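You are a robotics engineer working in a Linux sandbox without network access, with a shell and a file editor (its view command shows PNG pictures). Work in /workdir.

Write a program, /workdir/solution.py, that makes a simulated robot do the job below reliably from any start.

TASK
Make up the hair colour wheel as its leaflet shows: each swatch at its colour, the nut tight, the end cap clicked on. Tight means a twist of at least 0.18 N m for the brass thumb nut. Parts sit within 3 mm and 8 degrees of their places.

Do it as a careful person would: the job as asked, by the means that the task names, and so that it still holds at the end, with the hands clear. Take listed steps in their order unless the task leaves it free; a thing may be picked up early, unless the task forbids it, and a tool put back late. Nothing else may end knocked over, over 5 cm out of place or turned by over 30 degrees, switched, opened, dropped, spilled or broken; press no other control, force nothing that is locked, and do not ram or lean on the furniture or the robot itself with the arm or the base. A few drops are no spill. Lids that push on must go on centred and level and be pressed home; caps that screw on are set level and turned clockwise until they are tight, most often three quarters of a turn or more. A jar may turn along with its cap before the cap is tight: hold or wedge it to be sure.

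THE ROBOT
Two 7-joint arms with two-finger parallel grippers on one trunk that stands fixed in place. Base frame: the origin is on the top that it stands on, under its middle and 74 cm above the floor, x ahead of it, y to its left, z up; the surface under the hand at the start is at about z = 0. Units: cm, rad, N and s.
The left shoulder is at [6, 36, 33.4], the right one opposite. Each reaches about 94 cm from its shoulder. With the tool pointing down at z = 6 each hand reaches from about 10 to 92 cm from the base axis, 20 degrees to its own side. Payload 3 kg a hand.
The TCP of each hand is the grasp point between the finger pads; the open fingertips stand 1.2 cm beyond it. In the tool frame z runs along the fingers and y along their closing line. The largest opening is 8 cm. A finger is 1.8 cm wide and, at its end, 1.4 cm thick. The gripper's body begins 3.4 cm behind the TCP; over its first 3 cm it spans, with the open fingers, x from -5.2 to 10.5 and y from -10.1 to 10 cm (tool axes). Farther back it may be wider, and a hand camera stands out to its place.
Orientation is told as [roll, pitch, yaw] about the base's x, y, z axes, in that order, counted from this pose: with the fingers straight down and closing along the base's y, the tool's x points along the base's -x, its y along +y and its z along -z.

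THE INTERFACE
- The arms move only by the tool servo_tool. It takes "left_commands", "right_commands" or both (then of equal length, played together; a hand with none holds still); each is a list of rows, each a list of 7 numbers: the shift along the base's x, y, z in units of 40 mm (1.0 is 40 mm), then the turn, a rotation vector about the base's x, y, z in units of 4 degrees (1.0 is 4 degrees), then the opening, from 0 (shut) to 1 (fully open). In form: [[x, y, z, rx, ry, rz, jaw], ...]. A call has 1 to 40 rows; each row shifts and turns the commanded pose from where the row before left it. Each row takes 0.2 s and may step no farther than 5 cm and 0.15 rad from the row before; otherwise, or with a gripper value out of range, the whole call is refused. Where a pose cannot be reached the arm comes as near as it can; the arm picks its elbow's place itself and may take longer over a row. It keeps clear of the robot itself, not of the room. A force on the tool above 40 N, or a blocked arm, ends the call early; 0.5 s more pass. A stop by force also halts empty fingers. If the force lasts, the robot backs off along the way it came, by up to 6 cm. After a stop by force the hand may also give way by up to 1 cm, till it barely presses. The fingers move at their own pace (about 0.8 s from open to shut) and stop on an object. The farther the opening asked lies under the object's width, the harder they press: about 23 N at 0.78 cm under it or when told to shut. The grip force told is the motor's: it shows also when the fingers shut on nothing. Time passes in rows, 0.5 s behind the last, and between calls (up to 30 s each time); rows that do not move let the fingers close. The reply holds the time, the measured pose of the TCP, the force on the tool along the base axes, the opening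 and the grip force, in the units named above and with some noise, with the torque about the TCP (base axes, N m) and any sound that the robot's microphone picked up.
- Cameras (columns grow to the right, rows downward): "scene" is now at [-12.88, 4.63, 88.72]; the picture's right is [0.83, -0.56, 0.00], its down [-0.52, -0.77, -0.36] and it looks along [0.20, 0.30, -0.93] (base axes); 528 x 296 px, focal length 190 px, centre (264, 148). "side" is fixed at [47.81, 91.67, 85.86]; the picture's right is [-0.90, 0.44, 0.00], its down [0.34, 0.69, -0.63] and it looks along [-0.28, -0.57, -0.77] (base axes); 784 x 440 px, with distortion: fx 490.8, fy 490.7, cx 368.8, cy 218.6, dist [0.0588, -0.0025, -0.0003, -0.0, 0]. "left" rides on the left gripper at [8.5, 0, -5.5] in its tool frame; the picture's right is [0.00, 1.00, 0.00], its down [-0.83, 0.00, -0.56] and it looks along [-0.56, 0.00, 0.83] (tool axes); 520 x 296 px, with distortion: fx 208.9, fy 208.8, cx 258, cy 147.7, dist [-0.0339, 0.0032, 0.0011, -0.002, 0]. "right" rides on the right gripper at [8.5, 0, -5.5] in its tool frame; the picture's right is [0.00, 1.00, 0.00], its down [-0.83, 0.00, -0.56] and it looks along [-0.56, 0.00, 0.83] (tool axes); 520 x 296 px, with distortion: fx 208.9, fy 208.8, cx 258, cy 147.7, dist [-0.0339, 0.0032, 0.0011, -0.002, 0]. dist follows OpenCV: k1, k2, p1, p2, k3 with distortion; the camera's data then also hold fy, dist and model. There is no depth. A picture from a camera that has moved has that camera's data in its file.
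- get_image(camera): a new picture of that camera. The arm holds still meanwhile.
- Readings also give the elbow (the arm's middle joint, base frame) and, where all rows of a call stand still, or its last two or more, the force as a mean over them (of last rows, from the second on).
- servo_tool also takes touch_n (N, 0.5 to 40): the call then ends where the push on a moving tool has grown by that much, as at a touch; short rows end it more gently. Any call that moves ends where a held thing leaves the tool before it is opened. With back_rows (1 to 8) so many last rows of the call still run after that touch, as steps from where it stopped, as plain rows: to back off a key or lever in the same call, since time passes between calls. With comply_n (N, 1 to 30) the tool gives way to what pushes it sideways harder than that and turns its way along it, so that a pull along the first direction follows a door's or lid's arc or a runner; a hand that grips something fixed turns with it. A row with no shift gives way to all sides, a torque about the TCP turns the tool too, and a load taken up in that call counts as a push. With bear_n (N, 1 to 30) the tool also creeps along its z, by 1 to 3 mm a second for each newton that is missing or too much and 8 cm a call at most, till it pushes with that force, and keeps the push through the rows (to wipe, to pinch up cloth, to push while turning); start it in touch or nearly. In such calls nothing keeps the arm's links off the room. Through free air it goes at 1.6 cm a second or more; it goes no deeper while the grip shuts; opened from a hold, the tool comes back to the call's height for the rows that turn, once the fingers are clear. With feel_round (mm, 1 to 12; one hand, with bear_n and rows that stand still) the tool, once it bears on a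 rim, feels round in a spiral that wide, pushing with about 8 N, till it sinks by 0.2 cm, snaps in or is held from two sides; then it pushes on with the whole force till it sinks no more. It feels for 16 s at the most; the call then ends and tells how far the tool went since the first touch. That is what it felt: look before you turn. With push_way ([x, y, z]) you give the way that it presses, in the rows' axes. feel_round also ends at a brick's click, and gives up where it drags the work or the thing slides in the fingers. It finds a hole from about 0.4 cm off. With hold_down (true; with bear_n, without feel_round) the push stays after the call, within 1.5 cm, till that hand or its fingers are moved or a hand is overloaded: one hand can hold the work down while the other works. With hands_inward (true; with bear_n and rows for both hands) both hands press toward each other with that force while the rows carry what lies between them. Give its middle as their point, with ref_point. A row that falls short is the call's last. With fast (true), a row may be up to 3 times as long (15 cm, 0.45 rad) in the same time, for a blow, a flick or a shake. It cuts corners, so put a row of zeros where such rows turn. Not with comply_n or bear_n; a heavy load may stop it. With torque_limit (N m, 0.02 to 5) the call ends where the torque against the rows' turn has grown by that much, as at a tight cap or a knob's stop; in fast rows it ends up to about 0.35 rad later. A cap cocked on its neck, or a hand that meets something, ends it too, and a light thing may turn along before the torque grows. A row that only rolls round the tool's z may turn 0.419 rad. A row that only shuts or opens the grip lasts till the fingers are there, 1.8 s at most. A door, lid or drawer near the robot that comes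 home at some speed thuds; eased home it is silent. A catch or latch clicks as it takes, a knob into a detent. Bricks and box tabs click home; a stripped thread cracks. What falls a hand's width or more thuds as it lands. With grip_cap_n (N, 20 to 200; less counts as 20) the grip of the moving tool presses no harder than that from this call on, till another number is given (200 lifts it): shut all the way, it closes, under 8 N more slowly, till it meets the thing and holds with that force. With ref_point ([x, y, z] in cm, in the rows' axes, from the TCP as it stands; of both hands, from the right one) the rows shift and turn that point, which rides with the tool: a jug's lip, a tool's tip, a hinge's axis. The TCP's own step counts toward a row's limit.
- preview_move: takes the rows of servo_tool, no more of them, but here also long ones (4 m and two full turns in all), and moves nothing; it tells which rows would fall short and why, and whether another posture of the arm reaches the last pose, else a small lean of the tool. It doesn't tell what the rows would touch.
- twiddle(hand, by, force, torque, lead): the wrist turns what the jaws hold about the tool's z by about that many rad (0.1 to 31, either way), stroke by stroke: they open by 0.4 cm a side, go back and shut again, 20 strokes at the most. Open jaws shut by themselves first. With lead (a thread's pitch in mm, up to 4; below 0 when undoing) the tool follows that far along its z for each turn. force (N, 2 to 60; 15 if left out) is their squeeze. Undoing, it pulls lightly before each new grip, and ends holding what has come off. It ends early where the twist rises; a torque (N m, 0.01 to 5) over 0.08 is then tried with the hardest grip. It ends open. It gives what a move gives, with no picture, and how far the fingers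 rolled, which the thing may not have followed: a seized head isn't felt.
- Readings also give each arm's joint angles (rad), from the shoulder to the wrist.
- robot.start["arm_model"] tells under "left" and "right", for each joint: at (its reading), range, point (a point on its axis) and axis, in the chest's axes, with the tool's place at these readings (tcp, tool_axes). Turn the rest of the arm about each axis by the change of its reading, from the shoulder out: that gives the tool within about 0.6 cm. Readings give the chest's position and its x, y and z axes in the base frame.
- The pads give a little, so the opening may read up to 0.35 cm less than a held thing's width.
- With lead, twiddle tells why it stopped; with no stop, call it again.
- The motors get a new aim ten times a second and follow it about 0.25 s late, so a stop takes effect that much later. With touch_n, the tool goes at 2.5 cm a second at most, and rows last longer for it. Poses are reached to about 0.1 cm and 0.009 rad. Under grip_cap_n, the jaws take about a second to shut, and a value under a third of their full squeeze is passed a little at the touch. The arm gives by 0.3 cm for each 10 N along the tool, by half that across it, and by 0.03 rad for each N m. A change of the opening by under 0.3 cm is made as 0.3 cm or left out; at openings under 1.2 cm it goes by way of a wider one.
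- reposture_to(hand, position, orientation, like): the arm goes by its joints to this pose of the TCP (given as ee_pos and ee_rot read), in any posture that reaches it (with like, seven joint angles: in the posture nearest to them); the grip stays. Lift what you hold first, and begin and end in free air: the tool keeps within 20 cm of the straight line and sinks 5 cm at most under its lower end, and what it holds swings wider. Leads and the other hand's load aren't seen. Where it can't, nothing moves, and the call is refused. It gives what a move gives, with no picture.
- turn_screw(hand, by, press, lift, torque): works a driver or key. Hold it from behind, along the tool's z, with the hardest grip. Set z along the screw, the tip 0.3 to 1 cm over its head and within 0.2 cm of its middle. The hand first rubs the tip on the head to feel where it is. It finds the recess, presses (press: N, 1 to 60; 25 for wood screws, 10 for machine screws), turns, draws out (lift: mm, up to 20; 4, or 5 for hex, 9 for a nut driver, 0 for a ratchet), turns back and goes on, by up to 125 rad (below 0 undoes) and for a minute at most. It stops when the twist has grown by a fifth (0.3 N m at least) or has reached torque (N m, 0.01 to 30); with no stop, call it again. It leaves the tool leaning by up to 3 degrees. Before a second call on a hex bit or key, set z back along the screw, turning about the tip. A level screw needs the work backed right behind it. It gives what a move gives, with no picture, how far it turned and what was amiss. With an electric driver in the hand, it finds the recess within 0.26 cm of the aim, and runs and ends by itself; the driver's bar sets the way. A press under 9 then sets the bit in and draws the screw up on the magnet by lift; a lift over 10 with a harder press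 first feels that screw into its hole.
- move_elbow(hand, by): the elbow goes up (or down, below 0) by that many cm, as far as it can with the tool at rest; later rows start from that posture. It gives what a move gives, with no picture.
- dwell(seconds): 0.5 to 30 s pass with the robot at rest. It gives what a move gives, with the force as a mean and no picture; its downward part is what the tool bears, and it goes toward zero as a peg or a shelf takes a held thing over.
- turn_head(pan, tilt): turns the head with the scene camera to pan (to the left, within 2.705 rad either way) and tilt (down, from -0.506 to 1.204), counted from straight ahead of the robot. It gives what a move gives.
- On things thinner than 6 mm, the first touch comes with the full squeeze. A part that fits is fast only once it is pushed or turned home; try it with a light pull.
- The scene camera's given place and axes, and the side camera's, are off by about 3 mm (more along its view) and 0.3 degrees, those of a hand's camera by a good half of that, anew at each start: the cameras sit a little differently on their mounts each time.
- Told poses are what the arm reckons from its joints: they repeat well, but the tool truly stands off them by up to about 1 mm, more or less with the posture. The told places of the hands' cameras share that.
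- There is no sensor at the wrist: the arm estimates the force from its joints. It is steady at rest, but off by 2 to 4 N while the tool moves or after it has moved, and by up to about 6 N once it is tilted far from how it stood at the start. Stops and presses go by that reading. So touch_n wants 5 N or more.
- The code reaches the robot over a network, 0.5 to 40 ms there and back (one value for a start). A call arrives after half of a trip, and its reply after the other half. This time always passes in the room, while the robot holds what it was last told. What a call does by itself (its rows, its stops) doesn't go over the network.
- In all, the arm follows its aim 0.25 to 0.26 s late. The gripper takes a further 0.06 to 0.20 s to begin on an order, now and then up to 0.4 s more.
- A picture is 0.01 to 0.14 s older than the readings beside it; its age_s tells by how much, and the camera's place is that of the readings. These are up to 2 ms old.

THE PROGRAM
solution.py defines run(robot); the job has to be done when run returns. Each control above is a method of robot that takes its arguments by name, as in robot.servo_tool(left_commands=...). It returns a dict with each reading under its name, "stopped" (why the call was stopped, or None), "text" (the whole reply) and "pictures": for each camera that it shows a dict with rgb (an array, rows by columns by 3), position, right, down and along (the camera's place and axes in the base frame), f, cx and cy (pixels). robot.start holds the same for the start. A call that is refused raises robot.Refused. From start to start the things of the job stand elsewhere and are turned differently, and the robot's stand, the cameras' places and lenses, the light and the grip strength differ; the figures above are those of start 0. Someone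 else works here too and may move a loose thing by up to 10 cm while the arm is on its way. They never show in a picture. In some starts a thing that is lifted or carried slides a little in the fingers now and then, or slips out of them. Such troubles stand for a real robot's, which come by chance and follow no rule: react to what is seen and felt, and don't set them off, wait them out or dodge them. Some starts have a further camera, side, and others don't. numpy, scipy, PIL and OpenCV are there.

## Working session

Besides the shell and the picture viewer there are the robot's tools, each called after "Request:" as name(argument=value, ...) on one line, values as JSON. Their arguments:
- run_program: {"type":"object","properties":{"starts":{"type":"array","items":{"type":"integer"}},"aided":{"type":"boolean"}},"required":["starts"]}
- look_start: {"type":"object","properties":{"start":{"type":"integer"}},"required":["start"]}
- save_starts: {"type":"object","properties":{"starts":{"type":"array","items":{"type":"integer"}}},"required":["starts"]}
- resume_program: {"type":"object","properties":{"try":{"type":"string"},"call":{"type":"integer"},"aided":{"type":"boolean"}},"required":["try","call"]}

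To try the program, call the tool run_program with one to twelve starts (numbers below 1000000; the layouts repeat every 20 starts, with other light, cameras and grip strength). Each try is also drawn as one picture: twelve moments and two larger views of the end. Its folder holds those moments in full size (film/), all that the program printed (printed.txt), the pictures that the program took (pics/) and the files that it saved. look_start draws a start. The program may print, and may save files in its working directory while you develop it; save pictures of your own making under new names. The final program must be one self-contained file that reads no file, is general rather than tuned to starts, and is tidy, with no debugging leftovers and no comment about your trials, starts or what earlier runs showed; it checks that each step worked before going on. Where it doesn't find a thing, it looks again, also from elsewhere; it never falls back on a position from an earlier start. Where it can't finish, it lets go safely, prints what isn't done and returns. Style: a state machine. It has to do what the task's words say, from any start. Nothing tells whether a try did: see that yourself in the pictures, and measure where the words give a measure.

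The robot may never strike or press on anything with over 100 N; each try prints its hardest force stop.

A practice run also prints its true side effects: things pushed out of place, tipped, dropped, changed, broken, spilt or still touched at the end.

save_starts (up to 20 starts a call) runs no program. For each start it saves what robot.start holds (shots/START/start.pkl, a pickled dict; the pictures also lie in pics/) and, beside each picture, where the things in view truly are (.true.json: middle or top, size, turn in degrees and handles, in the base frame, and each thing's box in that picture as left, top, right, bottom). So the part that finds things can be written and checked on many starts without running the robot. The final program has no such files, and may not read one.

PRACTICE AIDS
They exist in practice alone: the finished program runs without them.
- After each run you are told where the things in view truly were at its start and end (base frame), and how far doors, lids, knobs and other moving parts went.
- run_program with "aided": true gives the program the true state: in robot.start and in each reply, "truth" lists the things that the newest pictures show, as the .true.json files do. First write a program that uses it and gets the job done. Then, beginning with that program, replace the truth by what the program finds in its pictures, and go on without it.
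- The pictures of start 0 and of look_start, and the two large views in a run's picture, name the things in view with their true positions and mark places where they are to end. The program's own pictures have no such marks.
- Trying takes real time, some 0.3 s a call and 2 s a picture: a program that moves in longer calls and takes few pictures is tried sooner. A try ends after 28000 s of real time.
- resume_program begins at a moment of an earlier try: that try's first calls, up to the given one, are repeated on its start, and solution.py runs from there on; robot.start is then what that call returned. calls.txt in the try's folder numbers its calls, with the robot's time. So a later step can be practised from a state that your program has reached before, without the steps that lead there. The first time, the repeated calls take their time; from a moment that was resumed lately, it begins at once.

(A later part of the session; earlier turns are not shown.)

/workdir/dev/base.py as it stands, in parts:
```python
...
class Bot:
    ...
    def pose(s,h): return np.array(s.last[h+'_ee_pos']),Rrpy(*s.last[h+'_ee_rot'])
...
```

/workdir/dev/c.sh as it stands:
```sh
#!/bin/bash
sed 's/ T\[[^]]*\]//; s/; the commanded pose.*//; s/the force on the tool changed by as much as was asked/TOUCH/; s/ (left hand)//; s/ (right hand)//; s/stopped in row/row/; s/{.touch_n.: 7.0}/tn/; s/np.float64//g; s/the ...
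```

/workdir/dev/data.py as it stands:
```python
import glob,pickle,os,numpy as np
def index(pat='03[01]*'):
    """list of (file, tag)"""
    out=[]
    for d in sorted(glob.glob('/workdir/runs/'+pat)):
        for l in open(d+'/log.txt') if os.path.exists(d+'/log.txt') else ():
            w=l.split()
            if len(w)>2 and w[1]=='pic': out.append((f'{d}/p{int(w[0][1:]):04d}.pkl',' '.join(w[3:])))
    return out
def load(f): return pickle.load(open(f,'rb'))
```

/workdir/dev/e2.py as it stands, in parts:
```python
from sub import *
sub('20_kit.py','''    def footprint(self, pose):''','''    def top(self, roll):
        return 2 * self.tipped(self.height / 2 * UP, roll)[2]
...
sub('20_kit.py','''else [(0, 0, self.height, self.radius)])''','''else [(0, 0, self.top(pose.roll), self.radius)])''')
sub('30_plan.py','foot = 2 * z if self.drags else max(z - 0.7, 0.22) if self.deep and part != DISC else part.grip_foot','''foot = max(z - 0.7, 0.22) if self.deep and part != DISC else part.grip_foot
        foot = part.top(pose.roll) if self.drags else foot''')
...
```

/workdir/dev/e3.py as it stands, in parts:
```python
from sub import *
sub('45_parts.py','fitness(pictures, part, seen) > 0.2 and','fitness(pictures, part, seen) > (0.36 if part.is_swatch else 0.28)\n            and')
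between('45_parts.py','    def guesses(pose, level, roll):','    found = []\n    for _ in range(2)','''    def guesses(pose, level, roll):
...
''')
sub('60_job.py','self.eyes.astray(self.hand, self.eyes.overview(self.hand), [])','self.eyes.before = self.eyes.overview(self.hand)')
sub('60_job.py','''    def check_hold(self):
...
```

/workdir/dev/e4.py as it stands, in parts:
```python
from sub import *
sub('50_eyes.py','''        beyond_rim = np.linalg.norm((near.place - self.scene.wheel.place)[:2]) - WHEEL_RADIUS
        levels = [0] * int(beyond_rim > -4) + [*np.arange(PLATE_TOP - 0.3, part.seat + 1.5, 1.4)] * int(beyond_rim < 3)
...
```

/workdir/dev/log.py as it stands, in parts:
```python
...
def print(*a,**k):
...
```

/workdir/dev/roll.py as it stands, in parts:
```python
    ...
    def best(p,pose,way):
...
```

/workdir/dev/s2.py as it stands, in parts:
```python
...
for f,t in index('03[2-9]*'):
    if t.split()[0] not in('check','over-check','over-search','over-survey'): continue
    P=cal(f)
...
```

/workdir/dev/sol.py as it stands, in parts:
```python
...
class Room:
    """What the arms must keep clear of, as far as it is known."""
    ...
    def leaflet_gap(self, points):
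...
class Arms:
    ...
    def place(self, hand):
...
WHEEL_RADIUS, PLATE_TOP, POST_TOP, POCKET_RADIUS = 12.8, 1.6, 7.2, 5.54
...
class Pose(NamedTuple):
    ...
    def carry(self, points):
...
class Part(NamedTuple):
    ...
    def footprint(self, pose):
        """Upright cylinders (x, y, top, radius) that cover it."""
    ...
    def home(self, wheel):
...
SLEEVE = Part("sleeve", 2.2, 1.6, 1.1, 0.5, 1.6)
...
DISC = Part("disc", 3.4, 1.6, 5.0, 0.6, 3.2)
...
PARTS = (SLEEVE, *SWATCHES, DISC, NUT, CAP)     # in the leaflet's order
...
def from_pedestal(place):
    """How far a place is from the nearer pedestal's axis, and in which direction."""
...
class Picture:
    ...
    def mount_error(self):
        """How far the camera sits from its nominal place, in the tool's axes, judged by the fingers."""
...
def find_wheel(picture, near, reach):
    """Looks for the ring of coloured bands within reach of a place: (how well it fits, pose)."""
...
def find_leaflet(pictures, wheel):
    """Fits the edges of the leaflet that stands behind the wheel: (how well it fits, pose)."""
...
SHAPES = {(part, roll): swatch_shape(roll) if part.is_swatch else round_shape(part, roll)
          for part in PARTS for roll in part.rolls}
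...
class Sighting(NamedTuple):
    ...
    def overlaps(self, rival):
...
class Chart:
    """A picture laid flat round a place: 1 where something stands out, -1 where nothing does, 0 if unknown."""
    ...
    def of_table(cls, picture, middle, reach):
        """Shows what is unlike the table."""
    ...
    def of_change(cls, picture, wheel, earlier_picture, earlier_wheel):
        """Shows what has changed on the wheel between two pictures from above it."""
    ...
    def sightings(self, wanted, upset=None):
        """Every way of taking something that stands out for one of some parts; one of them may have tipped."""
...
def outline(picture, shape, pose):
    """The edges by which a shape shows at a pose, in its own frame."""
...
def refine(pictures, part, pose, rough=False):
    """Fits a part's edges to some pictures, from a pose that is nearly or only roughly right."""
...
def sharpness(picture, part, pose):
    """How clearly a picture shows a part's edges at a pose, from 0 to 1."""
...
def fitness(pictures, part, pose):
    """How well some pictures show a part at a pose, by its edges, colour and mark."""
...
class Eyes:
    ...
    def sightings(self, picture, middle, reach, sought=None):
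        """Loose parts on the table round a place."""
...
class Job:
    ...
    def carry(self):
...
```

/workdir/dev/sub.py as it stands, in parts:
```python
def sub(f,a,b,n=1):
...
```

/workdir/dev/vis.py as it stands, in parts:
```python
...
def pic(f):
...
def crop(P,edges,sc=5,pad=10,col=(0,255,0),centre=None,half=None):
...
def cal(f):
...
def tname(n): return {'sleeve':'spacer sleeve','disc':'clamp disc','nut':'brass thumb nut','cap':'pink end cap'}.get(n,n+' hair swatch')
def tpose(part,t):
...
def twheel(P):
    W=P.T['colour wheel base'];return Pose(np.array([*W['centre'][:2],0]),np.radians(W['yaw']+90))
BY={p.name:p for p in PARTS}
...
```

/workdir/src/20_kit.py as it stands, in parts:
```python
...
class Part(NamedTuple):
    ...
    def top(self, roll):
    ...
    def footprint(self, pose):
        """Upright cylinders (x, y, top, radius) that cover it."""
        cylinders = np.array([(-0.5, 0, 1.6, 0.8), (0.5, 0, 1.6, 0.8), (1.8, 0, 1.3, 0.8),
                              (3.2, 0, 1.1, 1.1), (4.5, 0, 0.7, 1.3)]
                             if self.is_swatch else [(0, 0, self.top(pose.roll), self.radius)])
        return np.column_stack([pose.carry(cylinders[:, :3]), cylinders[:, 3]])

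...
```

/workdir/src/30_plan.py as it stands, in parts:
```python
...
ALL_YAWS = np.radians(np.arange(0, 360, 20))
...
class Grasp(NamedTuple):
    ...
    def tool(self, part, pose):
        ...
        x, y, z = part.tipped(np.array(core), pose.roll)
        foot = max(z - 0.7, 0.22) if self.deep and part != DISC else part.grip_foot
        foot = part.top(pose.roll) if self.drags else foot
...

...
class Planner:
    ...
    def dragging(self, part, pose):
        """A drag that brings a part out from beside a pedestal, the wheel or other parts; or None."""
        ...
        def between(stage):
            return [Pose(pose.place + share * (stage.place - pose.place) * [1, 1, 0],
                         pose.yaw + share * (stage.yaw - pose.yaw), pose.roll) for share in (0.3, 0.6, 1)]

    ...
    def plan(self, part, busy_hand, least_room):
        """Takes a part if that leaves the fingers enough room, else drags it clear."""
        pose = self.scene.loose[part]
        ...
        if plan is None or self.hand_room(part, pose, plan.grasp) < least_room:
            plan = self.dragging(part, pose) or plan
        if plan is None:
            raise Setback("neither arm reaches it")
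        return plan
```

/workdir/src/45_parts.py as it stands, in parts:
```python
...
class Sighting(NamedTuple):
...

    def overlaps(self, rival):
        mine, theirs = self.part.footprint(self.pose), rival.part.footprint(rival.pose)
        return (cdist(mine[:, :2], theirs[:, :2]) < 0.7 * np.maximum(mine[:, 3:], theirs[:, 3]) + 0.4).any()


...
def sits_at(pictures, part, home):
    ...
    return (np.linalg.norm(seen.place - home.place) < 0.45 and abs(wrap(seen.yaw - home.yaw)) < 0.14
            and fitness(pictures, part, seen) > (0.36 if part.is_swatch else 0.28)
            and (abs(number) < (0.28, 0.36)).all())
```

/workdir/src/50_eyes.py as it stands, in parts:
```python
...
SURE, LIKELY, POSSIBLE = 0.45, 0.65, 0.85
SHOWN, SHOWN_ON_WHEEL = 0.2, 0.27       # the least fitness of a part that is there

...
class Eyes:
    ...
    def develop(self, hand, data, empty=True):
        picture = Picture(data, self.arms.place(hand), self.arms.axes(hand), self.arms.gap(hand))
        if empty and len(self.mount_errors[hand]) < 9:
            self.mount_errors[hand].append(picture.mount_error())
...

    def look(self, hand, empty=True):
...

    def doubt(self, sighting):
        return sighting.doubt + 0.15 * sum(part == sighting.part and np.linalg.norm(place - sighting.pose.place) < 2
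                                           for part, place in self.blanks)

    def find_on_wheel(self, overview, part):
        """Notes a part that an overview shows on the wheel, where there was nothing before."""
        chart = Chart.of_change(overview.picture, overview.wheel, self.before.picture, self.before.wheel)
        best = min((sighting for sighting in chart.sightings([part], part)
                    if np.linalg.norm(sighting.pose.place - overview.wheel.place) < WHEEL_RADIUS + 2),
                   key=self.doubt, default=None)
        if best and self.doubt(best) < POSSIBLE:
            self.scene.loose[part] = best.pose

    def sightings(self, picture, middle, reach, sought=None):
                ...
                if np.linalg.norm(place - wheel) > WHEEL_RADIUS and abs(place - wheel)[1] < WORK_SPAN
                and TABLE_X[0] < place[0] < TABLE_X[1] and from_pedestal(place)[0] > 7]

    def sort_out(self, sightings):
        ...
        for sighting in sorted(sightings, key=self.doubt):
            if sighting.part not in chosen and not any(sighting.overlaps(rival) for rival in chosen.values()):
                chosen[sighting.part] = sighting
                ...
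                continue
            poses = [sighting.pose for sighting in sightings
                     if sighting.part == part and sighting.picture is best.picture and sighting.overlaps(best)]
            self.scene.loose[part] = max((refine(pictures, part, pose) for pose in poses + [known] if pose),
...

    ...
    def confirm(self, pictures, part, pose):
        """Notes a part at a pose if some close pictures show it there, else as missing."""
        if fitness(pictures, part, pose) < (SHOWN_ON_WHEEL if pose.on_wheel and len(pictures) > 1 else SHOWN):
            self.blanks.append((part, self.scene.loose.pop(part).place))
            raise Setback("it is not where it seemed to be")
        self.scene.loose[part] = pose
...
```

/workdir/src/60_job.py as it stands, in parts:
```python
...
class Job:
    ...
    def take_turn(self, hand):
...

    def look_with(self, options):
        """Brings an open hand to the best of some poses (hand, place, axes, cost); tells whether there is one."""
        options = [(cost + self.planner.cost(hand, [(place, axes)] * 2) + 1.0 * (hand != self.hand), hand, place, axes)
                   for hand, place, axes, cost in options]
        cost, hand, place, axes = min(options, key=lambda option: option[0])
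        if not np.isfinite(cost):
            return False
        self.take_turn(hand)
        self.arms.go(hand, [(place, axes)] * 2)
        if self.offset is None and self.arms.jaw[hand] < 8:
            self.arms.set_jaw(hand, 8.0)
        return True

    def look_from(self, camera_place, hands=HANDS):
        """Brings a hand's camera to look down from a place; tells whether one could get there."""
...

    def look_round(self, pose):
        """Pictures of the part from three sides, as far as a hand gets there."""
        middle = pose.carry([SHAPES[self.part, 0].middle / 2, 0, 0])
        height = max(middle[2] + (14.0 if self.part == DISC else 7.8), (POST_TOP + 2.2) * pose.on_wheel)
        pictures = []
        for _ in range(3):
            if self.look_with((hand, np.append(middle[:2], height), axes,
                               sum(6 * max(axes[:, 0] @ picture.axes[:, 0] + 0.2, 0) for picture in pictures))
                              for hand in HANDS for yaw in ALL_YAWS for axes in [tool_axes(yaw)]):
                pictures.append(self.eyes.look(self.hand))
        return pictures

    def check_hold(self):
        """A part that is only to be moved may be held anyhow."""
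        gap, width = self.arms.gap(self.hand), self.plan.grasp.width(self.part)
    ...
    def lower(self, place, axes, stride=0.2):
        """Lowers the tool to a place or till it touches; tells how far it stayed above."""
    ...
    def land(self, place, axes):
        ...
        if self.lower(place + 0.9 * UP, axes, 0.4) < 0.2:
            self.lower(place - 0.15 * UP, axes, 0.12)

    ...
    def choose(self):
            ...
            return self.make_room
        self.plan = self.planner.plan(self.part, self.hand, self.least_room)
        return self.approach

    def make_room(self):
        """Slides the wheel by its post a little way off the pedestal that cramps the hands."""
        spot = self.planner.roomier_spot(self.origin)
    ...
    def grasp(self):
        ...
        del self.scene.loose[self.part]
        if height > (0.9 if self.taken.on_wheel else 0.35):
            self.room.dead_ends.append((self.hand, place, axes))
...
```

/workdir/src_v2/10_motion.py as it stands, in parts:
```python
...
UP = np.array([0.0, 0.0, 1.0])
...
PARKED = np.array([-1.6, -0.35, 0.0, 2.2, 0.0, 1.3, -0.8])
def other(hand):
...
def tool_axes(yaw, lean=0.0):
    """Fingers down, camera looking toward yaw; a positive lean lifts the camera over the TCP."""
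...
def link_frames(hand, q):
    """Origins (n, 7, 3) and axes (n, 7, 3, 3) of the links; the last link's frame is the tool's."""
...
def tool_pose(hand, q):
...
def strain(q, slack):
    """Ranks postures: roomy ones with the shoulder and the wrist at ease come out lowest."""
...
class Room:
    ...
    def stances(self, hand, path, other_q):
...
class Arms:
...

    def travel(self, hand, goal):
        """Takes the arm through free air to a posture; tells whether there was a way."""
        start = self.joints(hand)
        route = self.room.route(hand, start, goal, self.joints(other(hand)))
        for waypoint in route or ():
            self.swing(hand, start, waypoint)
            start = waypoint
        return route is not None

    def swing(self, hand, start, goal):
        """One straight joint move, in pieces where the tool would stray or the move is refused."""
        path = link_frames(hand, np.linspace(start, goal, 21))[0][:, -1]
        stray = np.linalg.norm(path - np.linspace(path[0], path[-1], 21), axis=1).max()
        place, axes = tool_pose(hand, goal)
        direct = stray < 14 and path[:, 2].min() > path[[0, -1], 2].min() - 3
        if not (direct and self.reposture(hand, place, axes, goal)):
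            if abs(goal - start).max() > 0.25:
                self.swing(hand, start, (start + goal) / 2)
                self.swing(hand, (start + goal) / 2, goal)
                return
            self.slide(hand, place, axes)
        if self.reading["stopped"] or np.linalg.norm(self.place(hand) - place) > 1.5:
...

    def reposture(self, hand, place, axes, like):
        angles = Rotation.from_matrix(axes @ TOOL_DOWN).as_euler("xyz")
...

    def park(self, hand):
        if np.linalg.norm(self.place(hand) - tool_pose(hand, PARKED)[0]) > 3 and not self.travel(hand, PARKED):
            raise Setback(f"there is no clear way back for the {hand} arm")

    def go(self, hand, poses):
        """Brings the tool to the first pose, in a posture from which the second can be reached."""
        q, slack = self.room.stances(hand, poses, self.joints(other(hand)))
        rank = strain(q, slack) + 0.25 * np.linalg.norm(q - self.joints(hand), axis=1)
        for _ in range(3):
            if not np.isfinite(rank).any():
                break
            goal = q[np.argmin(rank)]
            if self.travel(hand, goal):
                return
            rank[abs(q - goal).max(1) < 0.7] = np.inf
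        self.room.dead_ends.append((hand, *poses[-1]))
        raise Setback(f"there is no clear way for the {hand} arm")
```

```bash
cd /workdir/runs; grep -B5 'stopped on its way: None' 040_start0/log.txt | ../dev/c.sh q 250; grep -h -B3 -A1 'passed its limit' 040_start{0,12,2}/log.txt | ../dev/c.sh "" 210;  grep -v '^  #' 040_start0/log.txt | grep -A14 'orange: the left' | cut -c1-150
```

```text
  #161 reposture_to REFUSED it found no way there; nothing moved {'position': [21.33, 24.99, 9.4], 'orientation': [0.0, 0.0, -1.75], 'like': [1.31, 0.57, 0.02, 1.91, -0.02, 0.66, -3.2]}
  #162 reposture_to REFUSED it found no way there; nothing moved {'position': [22.21, 24.78, 9.91], 'orientation': [0.01, 0.0, -1.89], 'like': [1.3, 0.56, 0.01, 1.91, -0.03, 0.66, -3.06]}
  #163 t263.8 servo r  p[23.07,24.5,10.4] r[0.016,0.013,-2.032] F[-0.9,0.3,-0.6] g8.0 q[1.1,0.6,0.2,1.9,-0.2,0.7,-2.8] right hand out of reach,approached as far as the arm can: row 1 (row 1: the arm would meet the robot's body; short by 0.5 cm and 0.
  #164 reposture_to REFUSED it found no way there; nothing moved {'position': [21.33, 24.99, 9.4], 'orientation': [0.0, 0.0, -1.75], 'like': [1.31, 0.57, 0.02, 1.91, -0.02, 0.66, -3.2]}
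  #165 t264.5 servo r  p[23.07,24.51,10.41] r[0.016,0.013,-2.032] F[-0.8,0.2,-0.4] g8.0 q[1.1,0.6,0.2,1.9,-0.2,0.7,-2.8] right hand out of reach,approached as far as the arm can: row 1 (row 1: the arm would meet the robot's body; short by 0.7 cm and 
red: the right arm was stopped on its way: None
--
  #881 reposture_to REFUSED it found no way there; nothing moved {'position': [3.16, 20.35, 7.8], 'orientation': [0.0, 0.0, 0.7], 'like': [0.91, 0.61, 0.68, 2.12, -0.66, 0.63, 1.37]}
  #882 reposture_to REFUSED it found no way there; nothing moved {'position': [5.44, 20.64, 9.52], 'orientation': [-0.04, -0.07, 0.95], 'like': [0.87, 0.57, 0.71, 2.13, -0.74, 0.66, 1.16]}
  #883 t1493.9 servo r  p[6.51,20.78,10.27] r[-0.072,-0.087,1.066] F[-0.6,0.4,-0.4] g8.0 q[0.8,0.6,0.7,2.1,-0.8,0.7,1.1] right hand out of reach,approached as far as the arm can: row 2 (row 2: the arm would meet the robot's body; short by 0.4 cm and 
  #884 reposture_to REFUSED it found no way there; nothing moved {'position': [3.16, 20.35, 7.8], 'orientation': [0.0, 0.0, 0.7], 'like': [0.91, 0.61, 0.68, 2.12, -0.66, 0.63, 1.37]}
  #885 t1494.6 servo r  p[6.49,20.77,10.25] r[-0.072,-0.087,1.069] F[-1.0,0.4,-0.7] g8.0 q[0.8,0.6,0.7,2.1,-0.8,0.7,1.1] right hand out of reach,approached as far as the arm can: row 1 (row 1: the arm would meet the robot's body; short by 1.0 cm and 
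nut: the right arm was stopped on its way: None
  #105 t174.6 servo l tn p[33.66,23.56,4.43] r[0.002,0.176,-0.735] F[-0.6,0.7,2.1] g1.43 
  #106 t177.2 servo l tn p[33.6,23.55,3.83] r[0.002,0.176,-0.735] F[-1.5,-0.2,0.9] g1.43 row 10: TOUCH
  #107 t179.3 servo l {'touch_n': 10} p[33.33,23.84,3.8] r[-0.004,0.173,-0.738] F[-2.0,-3.8,0.9] g1.43 
  #108 t180.5 servo l tn p[33.35,23.81,3.63] r[-0.002,0.173,-0.74] F[-0.2,-0.1,0.7] g1.43 row 4: LIMIT 40 N (the readings are from after the stop)
  #109 t182.0 servo l  p[33.34,23.81,3.63] r[-0.002,0.173,-0.74] F[0.2,1.0,0.7] g2.13 
--
!! see 109 sleeve n1 r1 [50.9 44.   0. ] f0.31 e17.2,-1.3 t0 WRONG
  #111 t228.6 servo l tn p[49.93,44.52,4.8] r[-0.007,0.698,2.662] F[1.1,2.2,-0.9] g0.0 
  #112 t231.2 servo l tn p[50.25,44.45,4.27] r[-0.007,0.7,2.665] F[0.8,0.9,1.5] g0.0 row 11: TOUCH
  #113 t236.8 servo l {'bear_n': 6,'push_way': [-0.0,-0.0,-1.0]} p[52.84,49.3,1.49] r[0.01,0.691,2.644] F[1.6,1.4,-1.0] g0.0 row 25: LIMIT 40 N (the readings are from after the stop)
  #114 t238.1 servo l  p[52.18,52.34,7.79] r[0.004,0.7,2.622] F[2.1,1.2,-1.8] g0.0 
--
     TRUE wheel sleeve [28.4, 43.0, 8.8] -81.0 0 [8.0, 9.7]
  #155 t282.1 servo l tn p[28.65,42.71,9.21] r[0.002,-0.002,-1.395] F[-0.4,-0.9,-0.3] g2.11 
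  #156 t283.3 servo l tn p[28.64,42.73,8.86] r[0.002,-0.002,-1.395] F[-0.8,-0.2,1.5] g2.11 row 3: TOUCH
  #157 t289.0 servo l {'bear_n': 8,'feel_round': 3} p[28.59,42.75,3.82] r[0.0,-0.002,-1.398] F[-0.8,-1.8,-2.1] g2.11 row 8: LIMIT 40 N (the readings are from after the stop)
  #158 t289.9 servo l tn p[28.6,42.76,4.09] r[0.0,-0.002,-1.396] F[0.4,-1.8,-1.5] g2.11 
--
  #358 t592.5 repos r  p[22.38,11.05,5.42] r[0.004,-0.401,-1.053] F[-0.5,0.6,-0.2] g1.43 dq 0.02 
  #360 t594.6 servo r tn p[22.76,10.12,2.55] r[-0.003,-0.401,-1.04] F[0.3,0.0,0.0] g1.43 
  #361 t597.1 servo r tn p[22.84,10.14,1.61] r[-0.002,-0.4,-1.049] F[1.1,-1.1,3.3] g1.43 
  #362 t598.1 servo r  p[22.81,10.15,1.48] r[-0.002,-0.4,-1.049] F[0.6,-0.6,1.0] g2.32 row 1: LIMIT 40 N (the readings are from after the stop)
  #363 t598.8 servo r  p[22.82,10.15,1.48] r[-0.002,-0.4,-1.049] F[1.0,-0.4,0.4] g2.32 
orange: the left arm was stopped on its way: stopped (left hand): the held thing left the tool; the commanded pose is now the measured one
     TRUE over-search orange [9.6, 52.4, 0.8] -75.0 1 [0.0, 1.6]
     SITS 234 orange False [-0.1  -0.36  0.  ] 0.09
     TRUE search orange [9.6, 52.4, 0.8] -75.0 1 [0.0, 1.6]
     TRUE search orange [9.6, 52.4, 0.8] -75.0 1 [0.0, 1.6]
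     PLAN orange left [ 0. 45. 20.] fetch [32.  51.9  0. ] room 1.5
     TRUE hover orange [9.6, 52.4, 0.8] -75.0 1 [0.0, 1.6]
!! see 245 orange n1 r2 [ 7.3 51.9  0. ] f0.57 e0.2,-0.3 t1 WRONG
     TRUE examine orange [32.4, 54.0, 0.8] -10.0 1 [0.0, 1.6]
     TRUE examine orange [32.4, 54.0, 0.8] -10.0 1 [0.0, 1.6]
     TRUE examine orange [32.4, 54.0, 0.8] -10.0 1 [0.0, 1.6]
     SEE 266 orange n3 r0 [32.  51.9  0. ] f0.56 e0.0,0.0 t1
     PLAN orange left [180. -10.   0.] direct None room 5.14
     TRUE hover orange [32.4, 54.0, 0.8] -10.0 1 [0.0, 1.6]
     SEE 270 orange n1 r0 [32.1 51.8  0. ] f0.56 e0.0,0.0 t1
```

```bash
cd /workdir/dev; cat > s4.py <<'E'
from vis import *
import sys
seen=set()
for d in sorted({f.split('/')[-2] for f,t in index('0[34][09]*') if t.startswith('over-search')}):
    I=index(d);before=None;V=[cal(f) for f,t in I if t=='view'][:5]
    room=Room();W0=twheel([P for P in V if 'colour wheel base' in P.T][0]);room.leaflet=find_leaflet(V,W0)[1];room.post=W0.place;T={}
    for P in V: T|=P.T
    for k,(f,t) in enumerate(I):
        if t.startswith('over-survey') or t.startswith('over-check'): before=f
        if not t.startswith('over-search'): continue
        p=BY[t.split()[1]];P=cal(f);L=[P]+[cal(g) for g,u in I[k+1:k+3] if u.startswith('search')]
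        for Q in L: T|=Q.T
        c=np.array(T[tname(p.name)]['centre']);key=(d,p.name,*(c/2).round())
        if key in seen or 'colour wheel base' not in P.T: continue
        seen.add(key);B=cal(before);W=find_wheel(P,twheel(P).place,3)[1];WB=find_wheel(B,twheel(B).place,3)[1]
        err=lambda s:np.linalg.norm((s.pose.carry([SHAPES[p,0].middle,0,0])-c)[:2])
        others=[q for q in PARTS[PARTS.index(p)+1:]]
        def lap(s): return any(s.overlaps(Sighting(0,q,tpose(q,T[tname(q.name)]),None)) for q in others if tname(q.name) in T)
        S1=[s for s in Chart.of_change(P,W,B,WB).sightings([p],p) if np.linalg.norm(s.pose.place-W.place)<14.8]
        S2=[s for Q in L for s in Chart.of_table(Q,Q.origin,Q.origin[2]).sightings([p],p) if np.linalg.norm(s.pose.place-W.place)>12.8 and abs(s.pose.place[1]-W.place[1])<57 and -9<s.pose.place[0]<66 and from_pedestal(s.pose.place)[0]>7 and room.leaflet_gap(s.pose.place)>.3]
        def fm(S):
            g=min([s for s in S if err(s)<3],key=lambda s:s.doubt,default=None);b=min([s for s in S if err(s)>=3],key=lambda s:s.doubt+.25*lap(s),default=None)
            return (f'good {g.doubt:.2f} e{err(g):.1f} r{g.pose.roll}' if g else ' '*17)+(f' bad {b.doubt+.25*lap(b):.2f} r{b.pose.roll} {b.pose.place[:2].round()}' if b else '')
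        print(d[:3]+d[9:],f[-8:-4],f'{p.name:6s} r{np.linalg.norm(c[:2]-W.place[:2]):4.1f} t{T[tname(p.name)]["tilt"]:3.0f}',' W:',f'{fm(S1):42s}',' T:',fm(S2),flush=True)
E
timeout 570 python s4.py
```

```text
0390 0066 sleeve r 0.1 t  0  W:                                             T:                   bad 0.67 r1 [22. 10.]
0390 0135 red    r14.4 t 19  W: good 0.53 e0.9 r0                           T: good 0.63 e1.4 r3
0390 0230 gold   r13.9 t 90  W: good 0.68 e0.9 r3 bad 0.76 r1 [41. 23.]     T:                  
03911 0046 sleeve r 6.0 t134  W: good 0.56 e0.9 r1                           T:                   bad 0.80 r1 [19. 17.]
03911 0153 brown  r 8.2 t  6  W: good 0.49 e0.2 r0 bad 0.83 r0 [32. 36.]     T:                  
03911 0229 red    r14.2 t176  W: good 0.36 e0.9 r2                           T: good 0.50 e0.2 r3
03912 0047 sleeve r10.2 t  0  W: good 0.56 e1.7 r1                           T:                   bad 0.91 r0 [ 6. 27.]
03912 0063 black  r10.4 t  1  W: good 0.34 e0.2 r0 bad 0.88 r1 [35. 34.]     T: good 0.74 e2.3 r3 bad 0.79 r3 [28. 13.]
03912 0175 orange r20.2 t 90  W:                                             T: good 0.42 e0.3 r1
03912 0256 gold   r14.5 t 16  W: good 0.56 e1.2 r0                           T: good 0.68 e1.3 r3
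03912 0349 white  r12.8 t 22  W: good 0.49 e1.7 r2                           T:                   bad 0.69 r0 [49. 33.]
03912 0394 white  r18.3 t  1  W:                                             T: good 0.21 e0.2 r0 bad 0.69 r0 [49. 32.]
03912 0486 grey   r15.3 t  1  W: good 0.49 e0.6 r2                           T: good 0.40 e0.1 r0 bad 0.99 r1 [10. 31.]
03912 0619 blue   r 9.9 t  1  W: good 0.50 e0.8 r2                           T:                  
03912 0886 green  r32.3 t  1  W:                                             T: good 0.30 e0.4 r2
03912 0916 green  r14.4 t  1  W: good 0.64 e1.1 r2                           T: good 0.70 e0.5 r2
0392 0054 sleeve r15.7 t 90  W: good 0.43 e1.4 r1 bad 0.76 r1 [35. 55.]     T: good 0.31 e0.1 r0 bad 0.85 r0 [ 7. 44.]
0392 0081 brown  r21.4 t  1  W:                                             T: good 0.36 e0.0 r2 bad 0.85 r2 [24. 62.]
0392 0193 orange r10.9 t  1  W: good 0.34 e0.3 r0                           T:                   bad 0.70 r3 [30. 57.]
0392 0407 green  r13.5 t 90  W: good 0.59 e0.7 r3                           T: good 0.65 e0.9 r3
0392 0447 green  r20.3 t 90  W:                                             T: good 0.44 e0.1 r1
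0392 0539 purple r15.4 t  1  W:                                             T: good 0.34 e0.2 r0
0392 0732 disc   r11.9 t 14  W: good 0.58 e1.0 r0                           T:                  
0392 0755 nut    r30.3 t  0  W:                                             T: good 0.18 e0.2 r2 bad 0.90 r2 [26. 59.]
0392 0803 cap    r 8.2 t 90  W:                                             T:                   bad 0.76 r1 [27. 58.]
0392 0845 cap    r 7.5 t 88  W:                                             T:                   bad 0.75 r1 [27. 58.]
mount outlier ('040_start0', 'right') [[ 0.46 -0.02 -0.3 ]
 [ 0.42 -0.02 -0.26]
 [ 0.42 -0.02 -0.26]
 [ 0.38  0.   -0.22]]
0400 0136 red    r 7.4 t  5  W: good 0.50 e0.2 r2                           T:                   bad 1.16 r0 [17. 11.]
0400 0234 orange r31.1 t  1  W:                                             T: good 0.29 e0.1 r0 bad 1.20 r2 [ 6. 59.]
0400 0314 gold   r15.3 t 90  W: good 0.78 e1.0 r1 bad 0.65 r2 [41. 22.]     T: good 0.95 e1.7 r1 bad 0.85 r1 [10.  7.]
0400 0372 gold   r17.8 t  1  W:                                             T: good 0.49 e0.3 r2 bad 0.71 r1 [43. 14.]
0400 0442 white  r15.7 t164  W:                   bad 0.86 r2 [28. 35.]     T: good 0.42 e0.3 r2 bad 0.81 r3 [ 7. 28.]
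0400 0586 blue   r20.4 t 90  W:                                             T: good 0.39 e0.1 r3 bad 0.68 r3 [24. 46.]
0400 0770 disc   r14.7 t 13  W: good 0.39 e0.8 r0                           T: good 0.51 e0.4 r0
0400 0797 disc   r24.0 t  0  W:                                             T: good 0.22 e0.1 r0
0400 0871 nut    r26.6 t180  W:                                             T: good 0.15 e0.2 r2
0400 1010 cap    r 3.5 t  0  W: good 0.50 e0.4 r0                           T:                  
0400 1050 cap    r 9.2 t 88  W: good 0.74 e0.1 r1                           T:                  
mount outlier ('040_start11', 'left') [[ 0.54  0.01 -0.33]
 [ 0.5  -0.01 -0.31]]
04011 0046 sleeve r 5.8 t 32  W:                                             T:                   bad 0.71 r1 [12. 56.]
mount outlier ('040_start12', 'left') [[ 0.43 -0.01 -0.25]
 [ 0.44 -0.   -0.26]]
04012 0047 sleeve r11.0 t  0  W: good 0.56 e2.1 r1                           T:                   bad 0.77 r1 [21. 59.]
0402 0048 sleeve r23.1 t 90  W:                   bad 0.70 r1 [35. 56.]     T:                   bad 0.71 r1 [ 5. 65.]
0402 0287 orange r10.9 t  1  W: good 0.34 e0.1 r2                           T: good 0.73 e3.0 r2 bad 0.75 r1 [28. 57.]
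0402 0504 green  r12.9 t 20  W: good 0.49 e1.0 r0                           T: good 0.65 e0.8 r0 bad 0.61 r3 [32. 57.]
0402 0578 purple r14.0 t 17  W: good 0.71 e1.6 r3 bad 0.66 r1 [33. 32.]     T: good 0.51 e0.2 r0
0402 0637 disc   r11.6 t 15  W: good 0.57 e0.7 r0                           T:                  
0402 0720 nut    r29.1 t  0  W:                                             T: good 0.20 e0.2 r2
0402 0770 cap    r 7.6 t156  W: good 0.47 e0.2 r2                           T:                  
0402 0859 cap    r 7.5 t180  W: good 0.54 e0.1 r2                           T:                  
```

```bash
cd /workdir/dev; python - <<'E'
from vis import *
for f,t in index('040_start11')[:14]:
    P=pic(f);print(f[-9:],t,P.hand,P.gap,P.mount_error().round(2))
E
cat > e5.py <<'E'
from sub import *
sub('50_eyes.py','''if empty and len(self.mount_errors[hand]) < 9:''','''if empty and picture.gap > 2 and len(self.mount_errors[hand]) < 9:''')
sub('50_eyes.py','''and from_pedestal(place)[0] > 7]''','''and from_pedestal(place)[0] > 7
                and self.room.leaflet_gap(place) > 0.3]''')
between('50_eyes.py','    def doubt(','    def find_on_wheel(','''    def doubt(self, sighting):
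        """A sighting is more doubtful where it has failed before, and where another part is known to lie."""
        failures = sum(part == sighting.part and np.linalg.norm(place - sighting.pose.place) < 2
                       for part, place in self.blanks)
        taken = sighting.part not in self.scene.loose and any(
            sighting.overlaps(part, pose) for part, pose in self.scene.loose.items())
        return sighting.doubt + 0.15 * failures + 0.2 * taken

    def forget(self, part):
        self.blanks.append((part, self.scene.loose.pop(part).place))

''')
sub('45_parts.py','''    def overlaps(self, rival):
        mine, theirs = self.part.footprint(self.pose), rival.part.footprint(rival.pose)''','''    def overlaps(self, part, pose):
        mine, theirs = self.part.footprint(self.pose), part.footprint(pose)''')
sub('50_eyes.py','''            if sighting.part not in chosen and not any(sighting.overlaps(rival) for rival in chosen.values()):''','''            if sighting.part not in chosen and not any(sighting.overlaps(part, rival.pose)
                                                       for part, rival in chosen.items()):''')
sub('50_eyes.py','''            poses = [sighting.pose for sighting in sightings
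                     if sighting.part == part and sighting.picture is best.picture and sighting.overlaps(best)]''','''            poses = [sighting.pose for sighting in sightings if sighting.part == part
                     and sighting.picture is best.picture and sighting.overlaps(part, best.pose)]''')
sub('50_eyes.py','''(SHOWN_ON_WHEEL if pose.on_wheel and len(pictures) > 1 else SHOWN):
            self.blanks.append((part, self.scene.loose.pop(part).place))
''','''(SHOWN_ALL_ROUND if len(pictures) > 1 else SHOWN):
            self.forget(part)
''')
sub('50_eyes.py','SHOWN, SHOWN_ON_WHEEL = 0.2, 0.27       # the least fitness of a part that is there','SHOWN, SHOWN_ALL_ROUND = 0.2, 0.27      # the least fitness of a part that is there, in one picture and in several')
sub('30_plan.py','''        """Takes a part if that leaves the fingers enough room, else drags it clear."""''','''        """Takes a part if that leaves the fingers enough room, else drags it clear; None if neither will do."""''')
sub('30_plan.py','''            plan = self.dragging(part, pose) or plan
        if plan is None:
            raise Setback("neither arm reaches it")
        return plan''','''            return self.dragging(part, pose) or plan
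        return plan''')
sub('60_job.py','''self.least_room)
        return self.approach''','''self.least_room)
        if self.plan is None:
            self.eyes.forget(self.part)
            raise Setback("neither arm reaches it")
        return self.approach''')
sub('30_plan.py','max(z - 0.7, 0.22)','max(z - 0.7, 0.28)')
sub('60_job.py','self.lower(place - 0.15 * UP, axes, 0.12)','self.lower(place - 0.1 * UP, axes, 0.12)')
between('10_motion.py','    def travel(','    def reposture(','''    def travel(self, hand, goal):
        """Takes the arm through free air to a posture; tells whether it got there."""
        start = self.joints(hand)
        route = self.room.route(hand, start, goal, self.joints(other(hand)))
        return route is not None and all(self.swing(hand, *leg) for leg in zip([start] + route, route))

    def swing(self, hand, start, goal):
        """One straight joint move, in pieces where the tool would stray or the move is refused."""
        path = link_frames(hand, np.linspace(start, goal, 21))[0][:, -1]
        stray = np.linalg.norm(path - np.linspace(path[0], path[-1], 21), axis=1).max()
        place, axes = tool_pose(hand, goal)
        direct = stray < 14 and path[:, 2].min() > path[[0, -1], 2].min() - 3
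        if not (direct and self.reposture(hand, place, axes, goal)):
            if abs(goal - start).max() > 0.25:
                return self.swing(hand, start, (start + goal) / 2) and self.swing(hand, (start + goal) / 2, goal)
            self.slide(hand, place, axes)
        if self.reading["stopped"]:
            raise Setback(f"the {hand} arm was stopped on its way ({self.reading['stopped']})")
        return np.linalg.norm(self.place(hand) - place) < 1.5

''')
between('10_motion.py','    def park(',None,'''    def park(self, hand):
        if np.linalg.norm(self.place(hand) - tool_pose(hand, PARKED)[0]) > 3:
            if not any(self.travel(hand, PARKED) for _ in range(2)):
                raise Setback(f"there is no clear way back for the {hand} arm")

    def try_to_go(self, hand, poses):
        """Brings the tool to the first pose, in a posture from which the second can be reached."""
        q, slack = self.room.stances(hand, poses, self.joints(other(hand)))
        rank = strain(q, slack) + 0.25 * np.linalg.norm(q - self.joints(hand), axis=1)
        for _ in range(3):
            if not np.isfinite(rank).any():
                break
            goal = q[np.argmin(rank)]
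            if self.travel(hand, goal):
                return True
            rank[abs(q - goal).max(1) < 0.7] = np.inf
        self.room.dead_ends.append((hand, *poses[-1]))
        return False

    def go(self, hand, poses):
        if not self.try_to_go(hand, poses):
            raise Setback(f"there is no clear way for the {hand} arm")
''')
between('60_job.py','    def look_with(','    def look_from(','''    def look_with(self, options):
        """Brings an open hand to the best of some poses (hand, place, axes, cost); tells whether it got to one."""
        options = [(cost + self.planner.cost(hand, [(place, axes)] * 2) + 1.0 * (hand != self.hand), hand, place, axes)
                   for hand, place, axes, cost in options]
        for cost, hand, place, axes in sorted(options, key=lambda option: option[0])[:3]:
            if np.isfinite(cost):
                self.take_turn(hand)
                if self.arms.try_to_go(hand, [(place, axes)] * 2):
                    if self.offset is None and self.arms.jaw[hand] < 8:
                        self.arms.set_jaw(hand, 8.0)
                    return True
        return False

''')
between('60_job.py','    def look_round(','    def check_hold(','''    def look_round(self, pose):
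        """Pictures of the part from three sides, as far as a hand gets there."""
        middle = pose.carry([SHAPES[self.part, 0].middle / 2, 0, 0])
        distance = max(14.0 if self.part == DISC else 7.8, (POST_TOP + 2.2 - middle[2]) * pose.on_wheel)
        stands = [(tool_axes(yaw, lean), lean) for yaw in ALL_YAWS for lean in ([0] if pose.on_wheel else [0, 0.7])]
        pictures = []
        for _ in range(3):
            if self.look_with((hand, middle - distance * axes[:, 2], axes,
                               8 * lean + sum(6 * max(axes[:, 1] @ seen.axes[:, 1] + 0.2, 0) for seen in pictures))
                              for hand in HANDS for axes, lean in stands):
                pictures.append(self.eyes.look(self.hand))
        return pictures

''')
E
python e5.py; cat watch.py inject.py | ./mk.sh; grep -v '^  #' ../runs/040_start0/log.txt | grep -A70 'cap: DROPPED' | grep -v TRUE | cut -c1-130; grep -v '^  #' ../runs/040_start2/log.txt | grep -A90 'cap: DROPPED' | grep -v TRUE | cut -c1-130; grep -h SITS ../runs/040_start{0,2}/log.txt | grep 'disc\|sleeve'
```

```text
p0006.pkl view left 8.0 [-0.21  0.01  0.11]
p0008.pkl view left 8.0 [-0.2  -0.01  0.11]
p0011.pkl view left 8.0 [-0.21 -0.01  0.11]
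p0014.pkl view left 8.0 [-0.2  -0.01  0.12]
p0019.pkl view right 8.0 [-0.13 -0.06  0.09]
p0022.pkl over-survey right 8.0 [-0.12 -0.07  0.1 ]
p0028.pkl hover sleeve left 3.44 [-0.16 -0.    0.1 ]
p0046.pkl over-search sleeve right 8.0 [-0.13 -0.06  0.09]
p0048.pkl search sleeve right 8.0 [-0.12 -0.07  0.1 ]
p0054.pkl search sleeve left 7.98 [-0.22 -0.01  0.1 ]
p0058.pkl examine sleeve left 7.98 [-0.21  0.01  0.11]
p0060.pkl examine sleeve left 7.98 [-0.23 -0.01  0.12]
p0062.pkl examine sleeve left 7.98 [-0.23  0.01  0.12]
p0068.pkl over-search sleeve right 8.0 [-0.12 -0.06  0.1 ]
cap: DROPPED
     onwheel 1017 cap [32.1, 28.3, 4.5] [ 0.4 -2.1  0.   1.   0. ]
     SEE 1026 cap n3 r0 [32.1 28.2  3.6] f0.70 e0.1,-0.0 t0
     PLAN cap right [30. 10.  0.] drag [40.6 35.3  0. ] room 0.59
     SEE 1033 cap n1 r0 [32.1 28.3  3.6] f0.62 e0.1,-0.0 t0
!! see 1047 cap n3 r1 [38.8 34.4  0. ] f0.20 e4.9,-1.5 t88
cap: it is not where it seemed to be
     onwheel 1054 cap [37.7, 29.7, 2.4] [ 0.1  0.   0.   0.  88. ]
     SEE 1062 cap n3 r1 [37.7 29.7  1.5] f0.60 e0.1,-0.0 t88
     PLAN cap left [ 0.  0. 38.] fetch [35.   9.8  0. ] room -0.56
     SEE 1069 cap n1 r1 [37.7 29.7  1.5] f0.63 e0.0,-0.0 t88
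cap: the fingers met something on their way down
     onwheel 1083 cap [37.7, 29.7, 2.4] [ 0.1  0.   0.   1.  88. ]
     SEE 1092 cap n3 r1 [37.7 29.7  1.5] f0.60 e0.0,-0.0 t88
     PLAN cap left [52. 10.  0.] drag [39.1 37.5  0. ] room 0.99
     SEE 1099 cap n1 r1 [37.7 29.7  1.5] f0.61 e0.0,-0.0 t88
!! see 1116 cap n3 r1 [38.3 35.9  0.6] f0.22 e6.0,-0.9 t88
cap: it is not where it seemed to be
     onwheel 1126 cap [38.2, 29.9, 2.4] [ 0.2  0.   0.   0.  88. ]
     SEE 1135 cap n3 r1 [38.2 29.9  1.6] f0.58 e0.0,0.0 t88
     PLAN cap right [270.  25. -38.] fetch [35.   9.8  0. ] room -0.44
     SEE 1139 cap n1 r1 [38.2 29.8  1.6] f0.58 e0.1,0.0 t88
cap: the fingers met something on their way down
     onwheel 1151 cap [38.2, 29.9, 2.4] [ 0.1  0.   0.   1.  88. ]
     SEE 1160 cap n3 r1 [38.2 29.8  1.5] f0.57 e0.1,-0.0 t88
     PLAN cap left [65. 10.  0.] drag [39.6 37.7  0. ] room 1.05
     SEE 1167 cap n1 r1 [38.3 29.9  1.5] f0.62 e0.1,-0.0 t88
cap: DROPPED
     onwheel 774 cap [35.8, 45.2, 2.6] [  0.3  -0.2   0.    1.  156. ]
!! see 783 cap n3 r1 [35.9 45.2  1.9] f0.49 e0.1,0.1 t156 WRONG
     PLAN cap left [-435.   10.    0.] drag [34. 56.  0.] room 1.06
!! see 787 cap n1 r1 [35.9 45.4  1.9] f0.40 e0.2,0.1 t156 WRONG
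!! see 802 cap n3 r1 [32.9 54.1  0. ] f0.08 e9.3,-1.6 t180 WRONG
cap: it is not where it seemed to be
     onwheel 808 cap [35.9, 45.3, 2.5] [ 4.0e-01 -1.0e-01  0.0e+00  1.0e+00  1.8e+02]
!! see 816 cap n3 r0 [35.9 45.3  2. ] f0.57 e0.0,0.4 t180 WRONG
     PLAN cap left [160.  15.   0.] fetch [32.  60.8  0. ] room -0.08
!! see 820 cap n1 r0 [35.9 45.3  2. ] f0.58 e0.0,0.4 t180 WRONG
cap: the fingers met something on their way down
     onwheel 831 cap [35.9, 45.3, 2.5] [ 3.0e-01 -1.0e-01  0.0e+00  0.0e+00  1.8e+02]
     SEE 839 cap n3 r2 [35.9 45.3  1.7] f0.62 e0.0,0.0 t180
     PLAN cap left [20. 10.  0.] drag [34.  56.1  0. ] room 0.88
     SEE 843 cap n1 r2 [35.9 45.3  1.7] f0.57 e0.0,0.0 t180
!! see 857 cap n3 r1 [33.4 55.7  0. ] f0.07 e11.0,-1.6 t180 WRONG
cap: it is not where it seemed to be
     onwheel 863 cap [35.8, 45.0, 2.5] [ 1.0e-01 -1.0e-01  0.0e+00  0.0e+00  1.8e+02]
     SEE 871 cap n3 r2 [35.8 45.   1.6] f0.57 e0.1,-0.0 t180
     PLAN cap left [300.  15.   0.] fetch [32.  60.9  0. ] room -0.19
     SEE 875 cap n1 r2 [35.9 45.   1.6] f0.63 e0.1,-0.0 t180
cap: the fingers met something on their way down
     onwheel 886 cap [35.8, 45.0, 2.5] [ 1.0e-01 -1.0e-01  0.0e+00  0.0e+00  1.8e+02]
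     SEE 894 cap n3 r2 [35.8 45.   1.6] f0.58 e0.1,-0.0 t180
     PLAN cap left [20. 10.  0.] drag [33.9 55.9  0. ] room 0.79
     SEE 898 cap n1 r2 [35.9 45.   1.6] f0.56 e0.1,-0.0 t180
!! see 912 cap n3 r1 [33.4 53.9  0. ] f0.06 e9.6,-1.6 t180 WRONG
cap: it is not where it seemed to be
     onwheel 918 cap [35.6, 44.6, 2.5] [ 0.0e+00 -1.0e-01  0.0e+00  1.0e+00  1.8e+02]
!! see 926 cap n3 r0 [35.6 44.6  2. ] f0.62 e0.1,0.4 t180 WRONG
     PLAN cap left [280.  25.   0.] fetch [32.  60.8  0. ] room -0.39
!! see 930 cap n1 r0 [35.6 44.6  2. ] f0.60 e0.1,0.4 t180 WRONG
     SEE 950 cap n3 r2 [32.1 60.9  0. ] f0.63 e0.1,-0.1 t180
     PLAN cap left [390.  51.   0.] right [32.1 60.9  0. ] room 1.48
     SEE 954 cap n1 r2 [32.1 60.9  0. ] f0.68 e0.1,-0.1 t180
     SITS 856 disc True [ 0.02 -0.05 -0.02] 0.47
     SITS 173 sleeve True [-0.04 -0.05  0.  ] 0.38
     SITS 699 disc True [-0.05  0.02  0.  ] 0.43
```

```bash
cd /workdir/dev; cat > s5.py <<'E'
from vis import *
import collections
R=collections.defaultdict(list);ims=[]
for f,t in index('0[34]*'):
    w=t.split()
    if len(w)<2 or w[1] not in('sleeve','disc') or w[0] not in('wheel','check','round'): continue
    P=cal(f);p=BY[w[1]]
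    if 'colour wheel base' not in P.T: continue
    Wt=twheel(P)
    if np.linalg.norm((P.place-Wt.place)[:2])>2 or w[0]=='wheel' and p==DISC: continue
    h=p.home(Wt);q=refine([P],p,h);R[t].append((round(fitness([P],p,q),2),round(sharpness(P,p,q),2),round(np.linalg.norm(q.place-h.place),2)))
    if p==SLEEVE and len(R[t])<9: ims.append(cv2.resize(crop(P,q.carry(outline(P,SHAPES[p,0],q)),4,centre=h.place+.8*UP,half=30),(200,200)))
for k,v in R.items(): print(k,len(v),np.array(sorted(v)).T.tolist())
while len(ims)%8: ims.append(ims[0]*0)
cv2.imwrite('/workdir/a.png',np.vstack([np.hstack(ims[i:i+8]) for i in range(0,len(ims),8)]))
E
timeout 500 python s5.py | grep -v outlier
```

```text
wheel sleeve 31 [[0.05, 0.07, 0.08, 0.08, 0.08, 0.09, 0.1, 0.1, 0.1, 0.1, 0.1, 0.1, 0.1, 0.1, 0.11, 0.11, 0.12, 0.12, 0.12, 0.13, 0.13, 0.13, 0.13, 0.13, 0.13, 0.13, 0.14, 0.15, 0.16, 0.17, 0.17], [0.14, 0.14, 0.14, 0.16, 0.16, 0.15, 0.15, 0.15, 0.16, 0.17, 0.17, 0.17, 0.19, 0.19, 0.17, 0.17, 0.16, 0.16, 0.18, 0.16, 0.17, 0.18, 0.18, 0.18, 0.19, 0.19, 0.17, 0.19, 0.2, 0.2, 0.21], [0.53, 0.61, 0.62, 0.41, 0.58, 0.65, 0.67, 0.78, 0.69, 0.48, 0.7, 0.73, 0.67, 0.74, 0.57, 0.7, 0.64, 0.71, 0.77, 0.55, 0.71, 0.62, 0.65, 0.91, 0.54, 0.73, 0.55, 0.67, 0.69, 0.7, 0.72]]
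check sleeve 12 [[0.1, 0.31, 0.32, 0.32, 0.33, 0.33, 0.34, 0.34, 0.35, 0.35, 0.36, 0.39], [0.15, 0.35, 0.33, 0.36, 0.33, 0.34, 0.36, 0.36, 0.37, 0.38, 0.4, 0.41], [0.6, 0.04, 0.16, 0.12, 0.23, 0.1, 0.04, 0.12, 0.12, 0.15, 0.05, 0.1]]
check disc 9 [[0.4, 0.4, 0.41, 0.42, 0.44, 0.44, 0.45, 0.45, 0.45], [0.42, 0.44, 0.42, 0.44, 0.45, 0.46, 0.46, 0.46, 0.46], [0.06, 0.08, 0.04, 0.15, 0.07, 0.02, 0.03, 0.1, 0.17]]
round sleeve 6 [[0.32, 0.36, 0.37, 0.37, 0.38, 0.42], [0.34, 0.4, 0.4, 0.4, 0.39, 0.43], [0.1, 0.09, 0.05, 0.06, 0.07, 0.03]]
round disc 3 [[0.43, 0.49, 0.5], [0.45, 0.51, 0.51], [0.15, 0.05, 0.05]]
```

View /workdir/a.png

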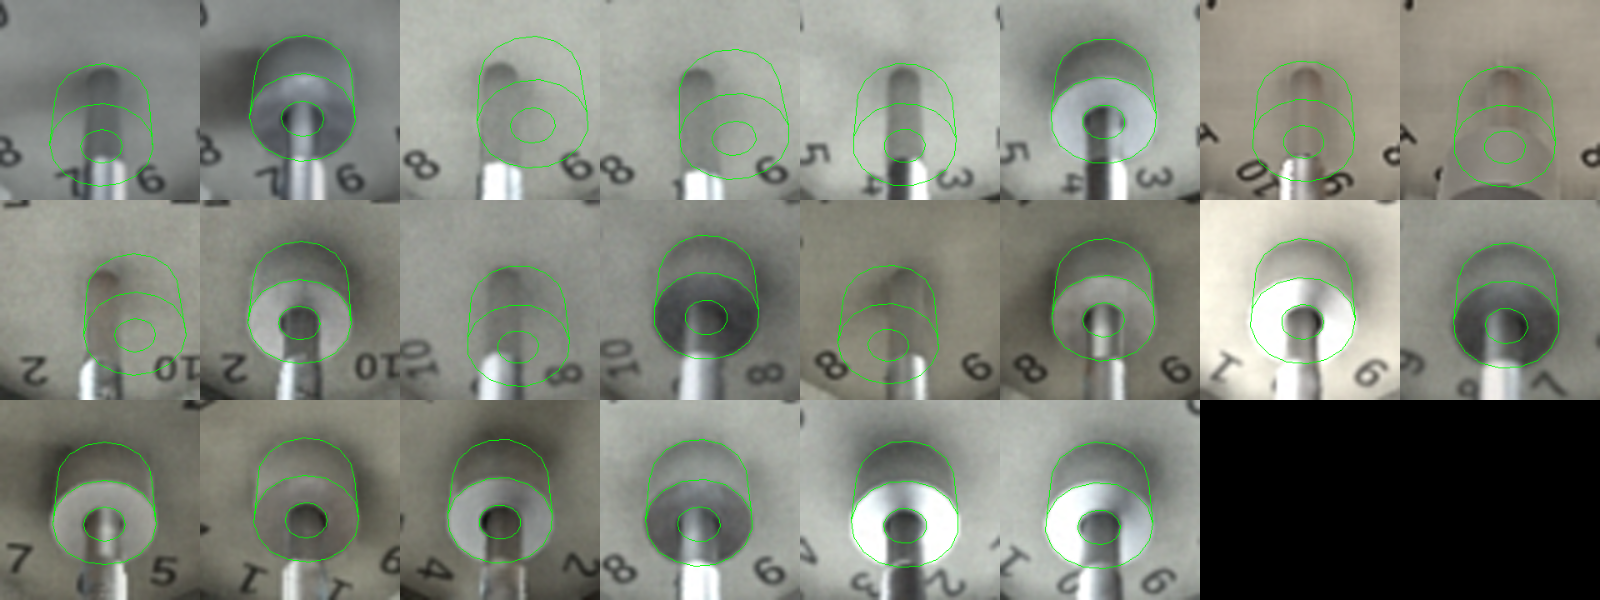

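```bash
cd /workdir/dev; cat > e6.py <<'E'
from sub import *
sub('45_parts.py','else 0.28)','else 0.22)')
between('20_kit.py','        cylinders = np.array([(-0.5','        return np.column_stack([pose.carry(cyl','''        if self.is_swatch:
            cylinders = [(-0.5, 0, 1.6, 0.8), (0.5, 0, 1.6, 0.8), (1.8, 0, 1.3, 0.8), (3.2, 0, 1.1, 1.1), (4.5, 0, 0.7, 1.3)]
        elif self == DISC:
            cylinders = [(0, 0, self.height, self.width / 2), (0, 0, 0.4, self.radius)]
        else:
            cylinders = [(0, 0, self.top(pose.roll), self.radius)]
        cylinders = np.array(cylinders)
''')
sub('30_plan.py','for share in (0.3, 0.6, 1)]','for share in np.linspace(0.2, 1, 5)]')
sub('60_job.py','if height > (0.9 if self.taken.on_wheel else 0.35):','if height > (1.1 if self.taken.on_wheel else 0.35):')
E
python e6.py; cat watch.py inject.py | ./mk.sh
```

```text
(no output)
```

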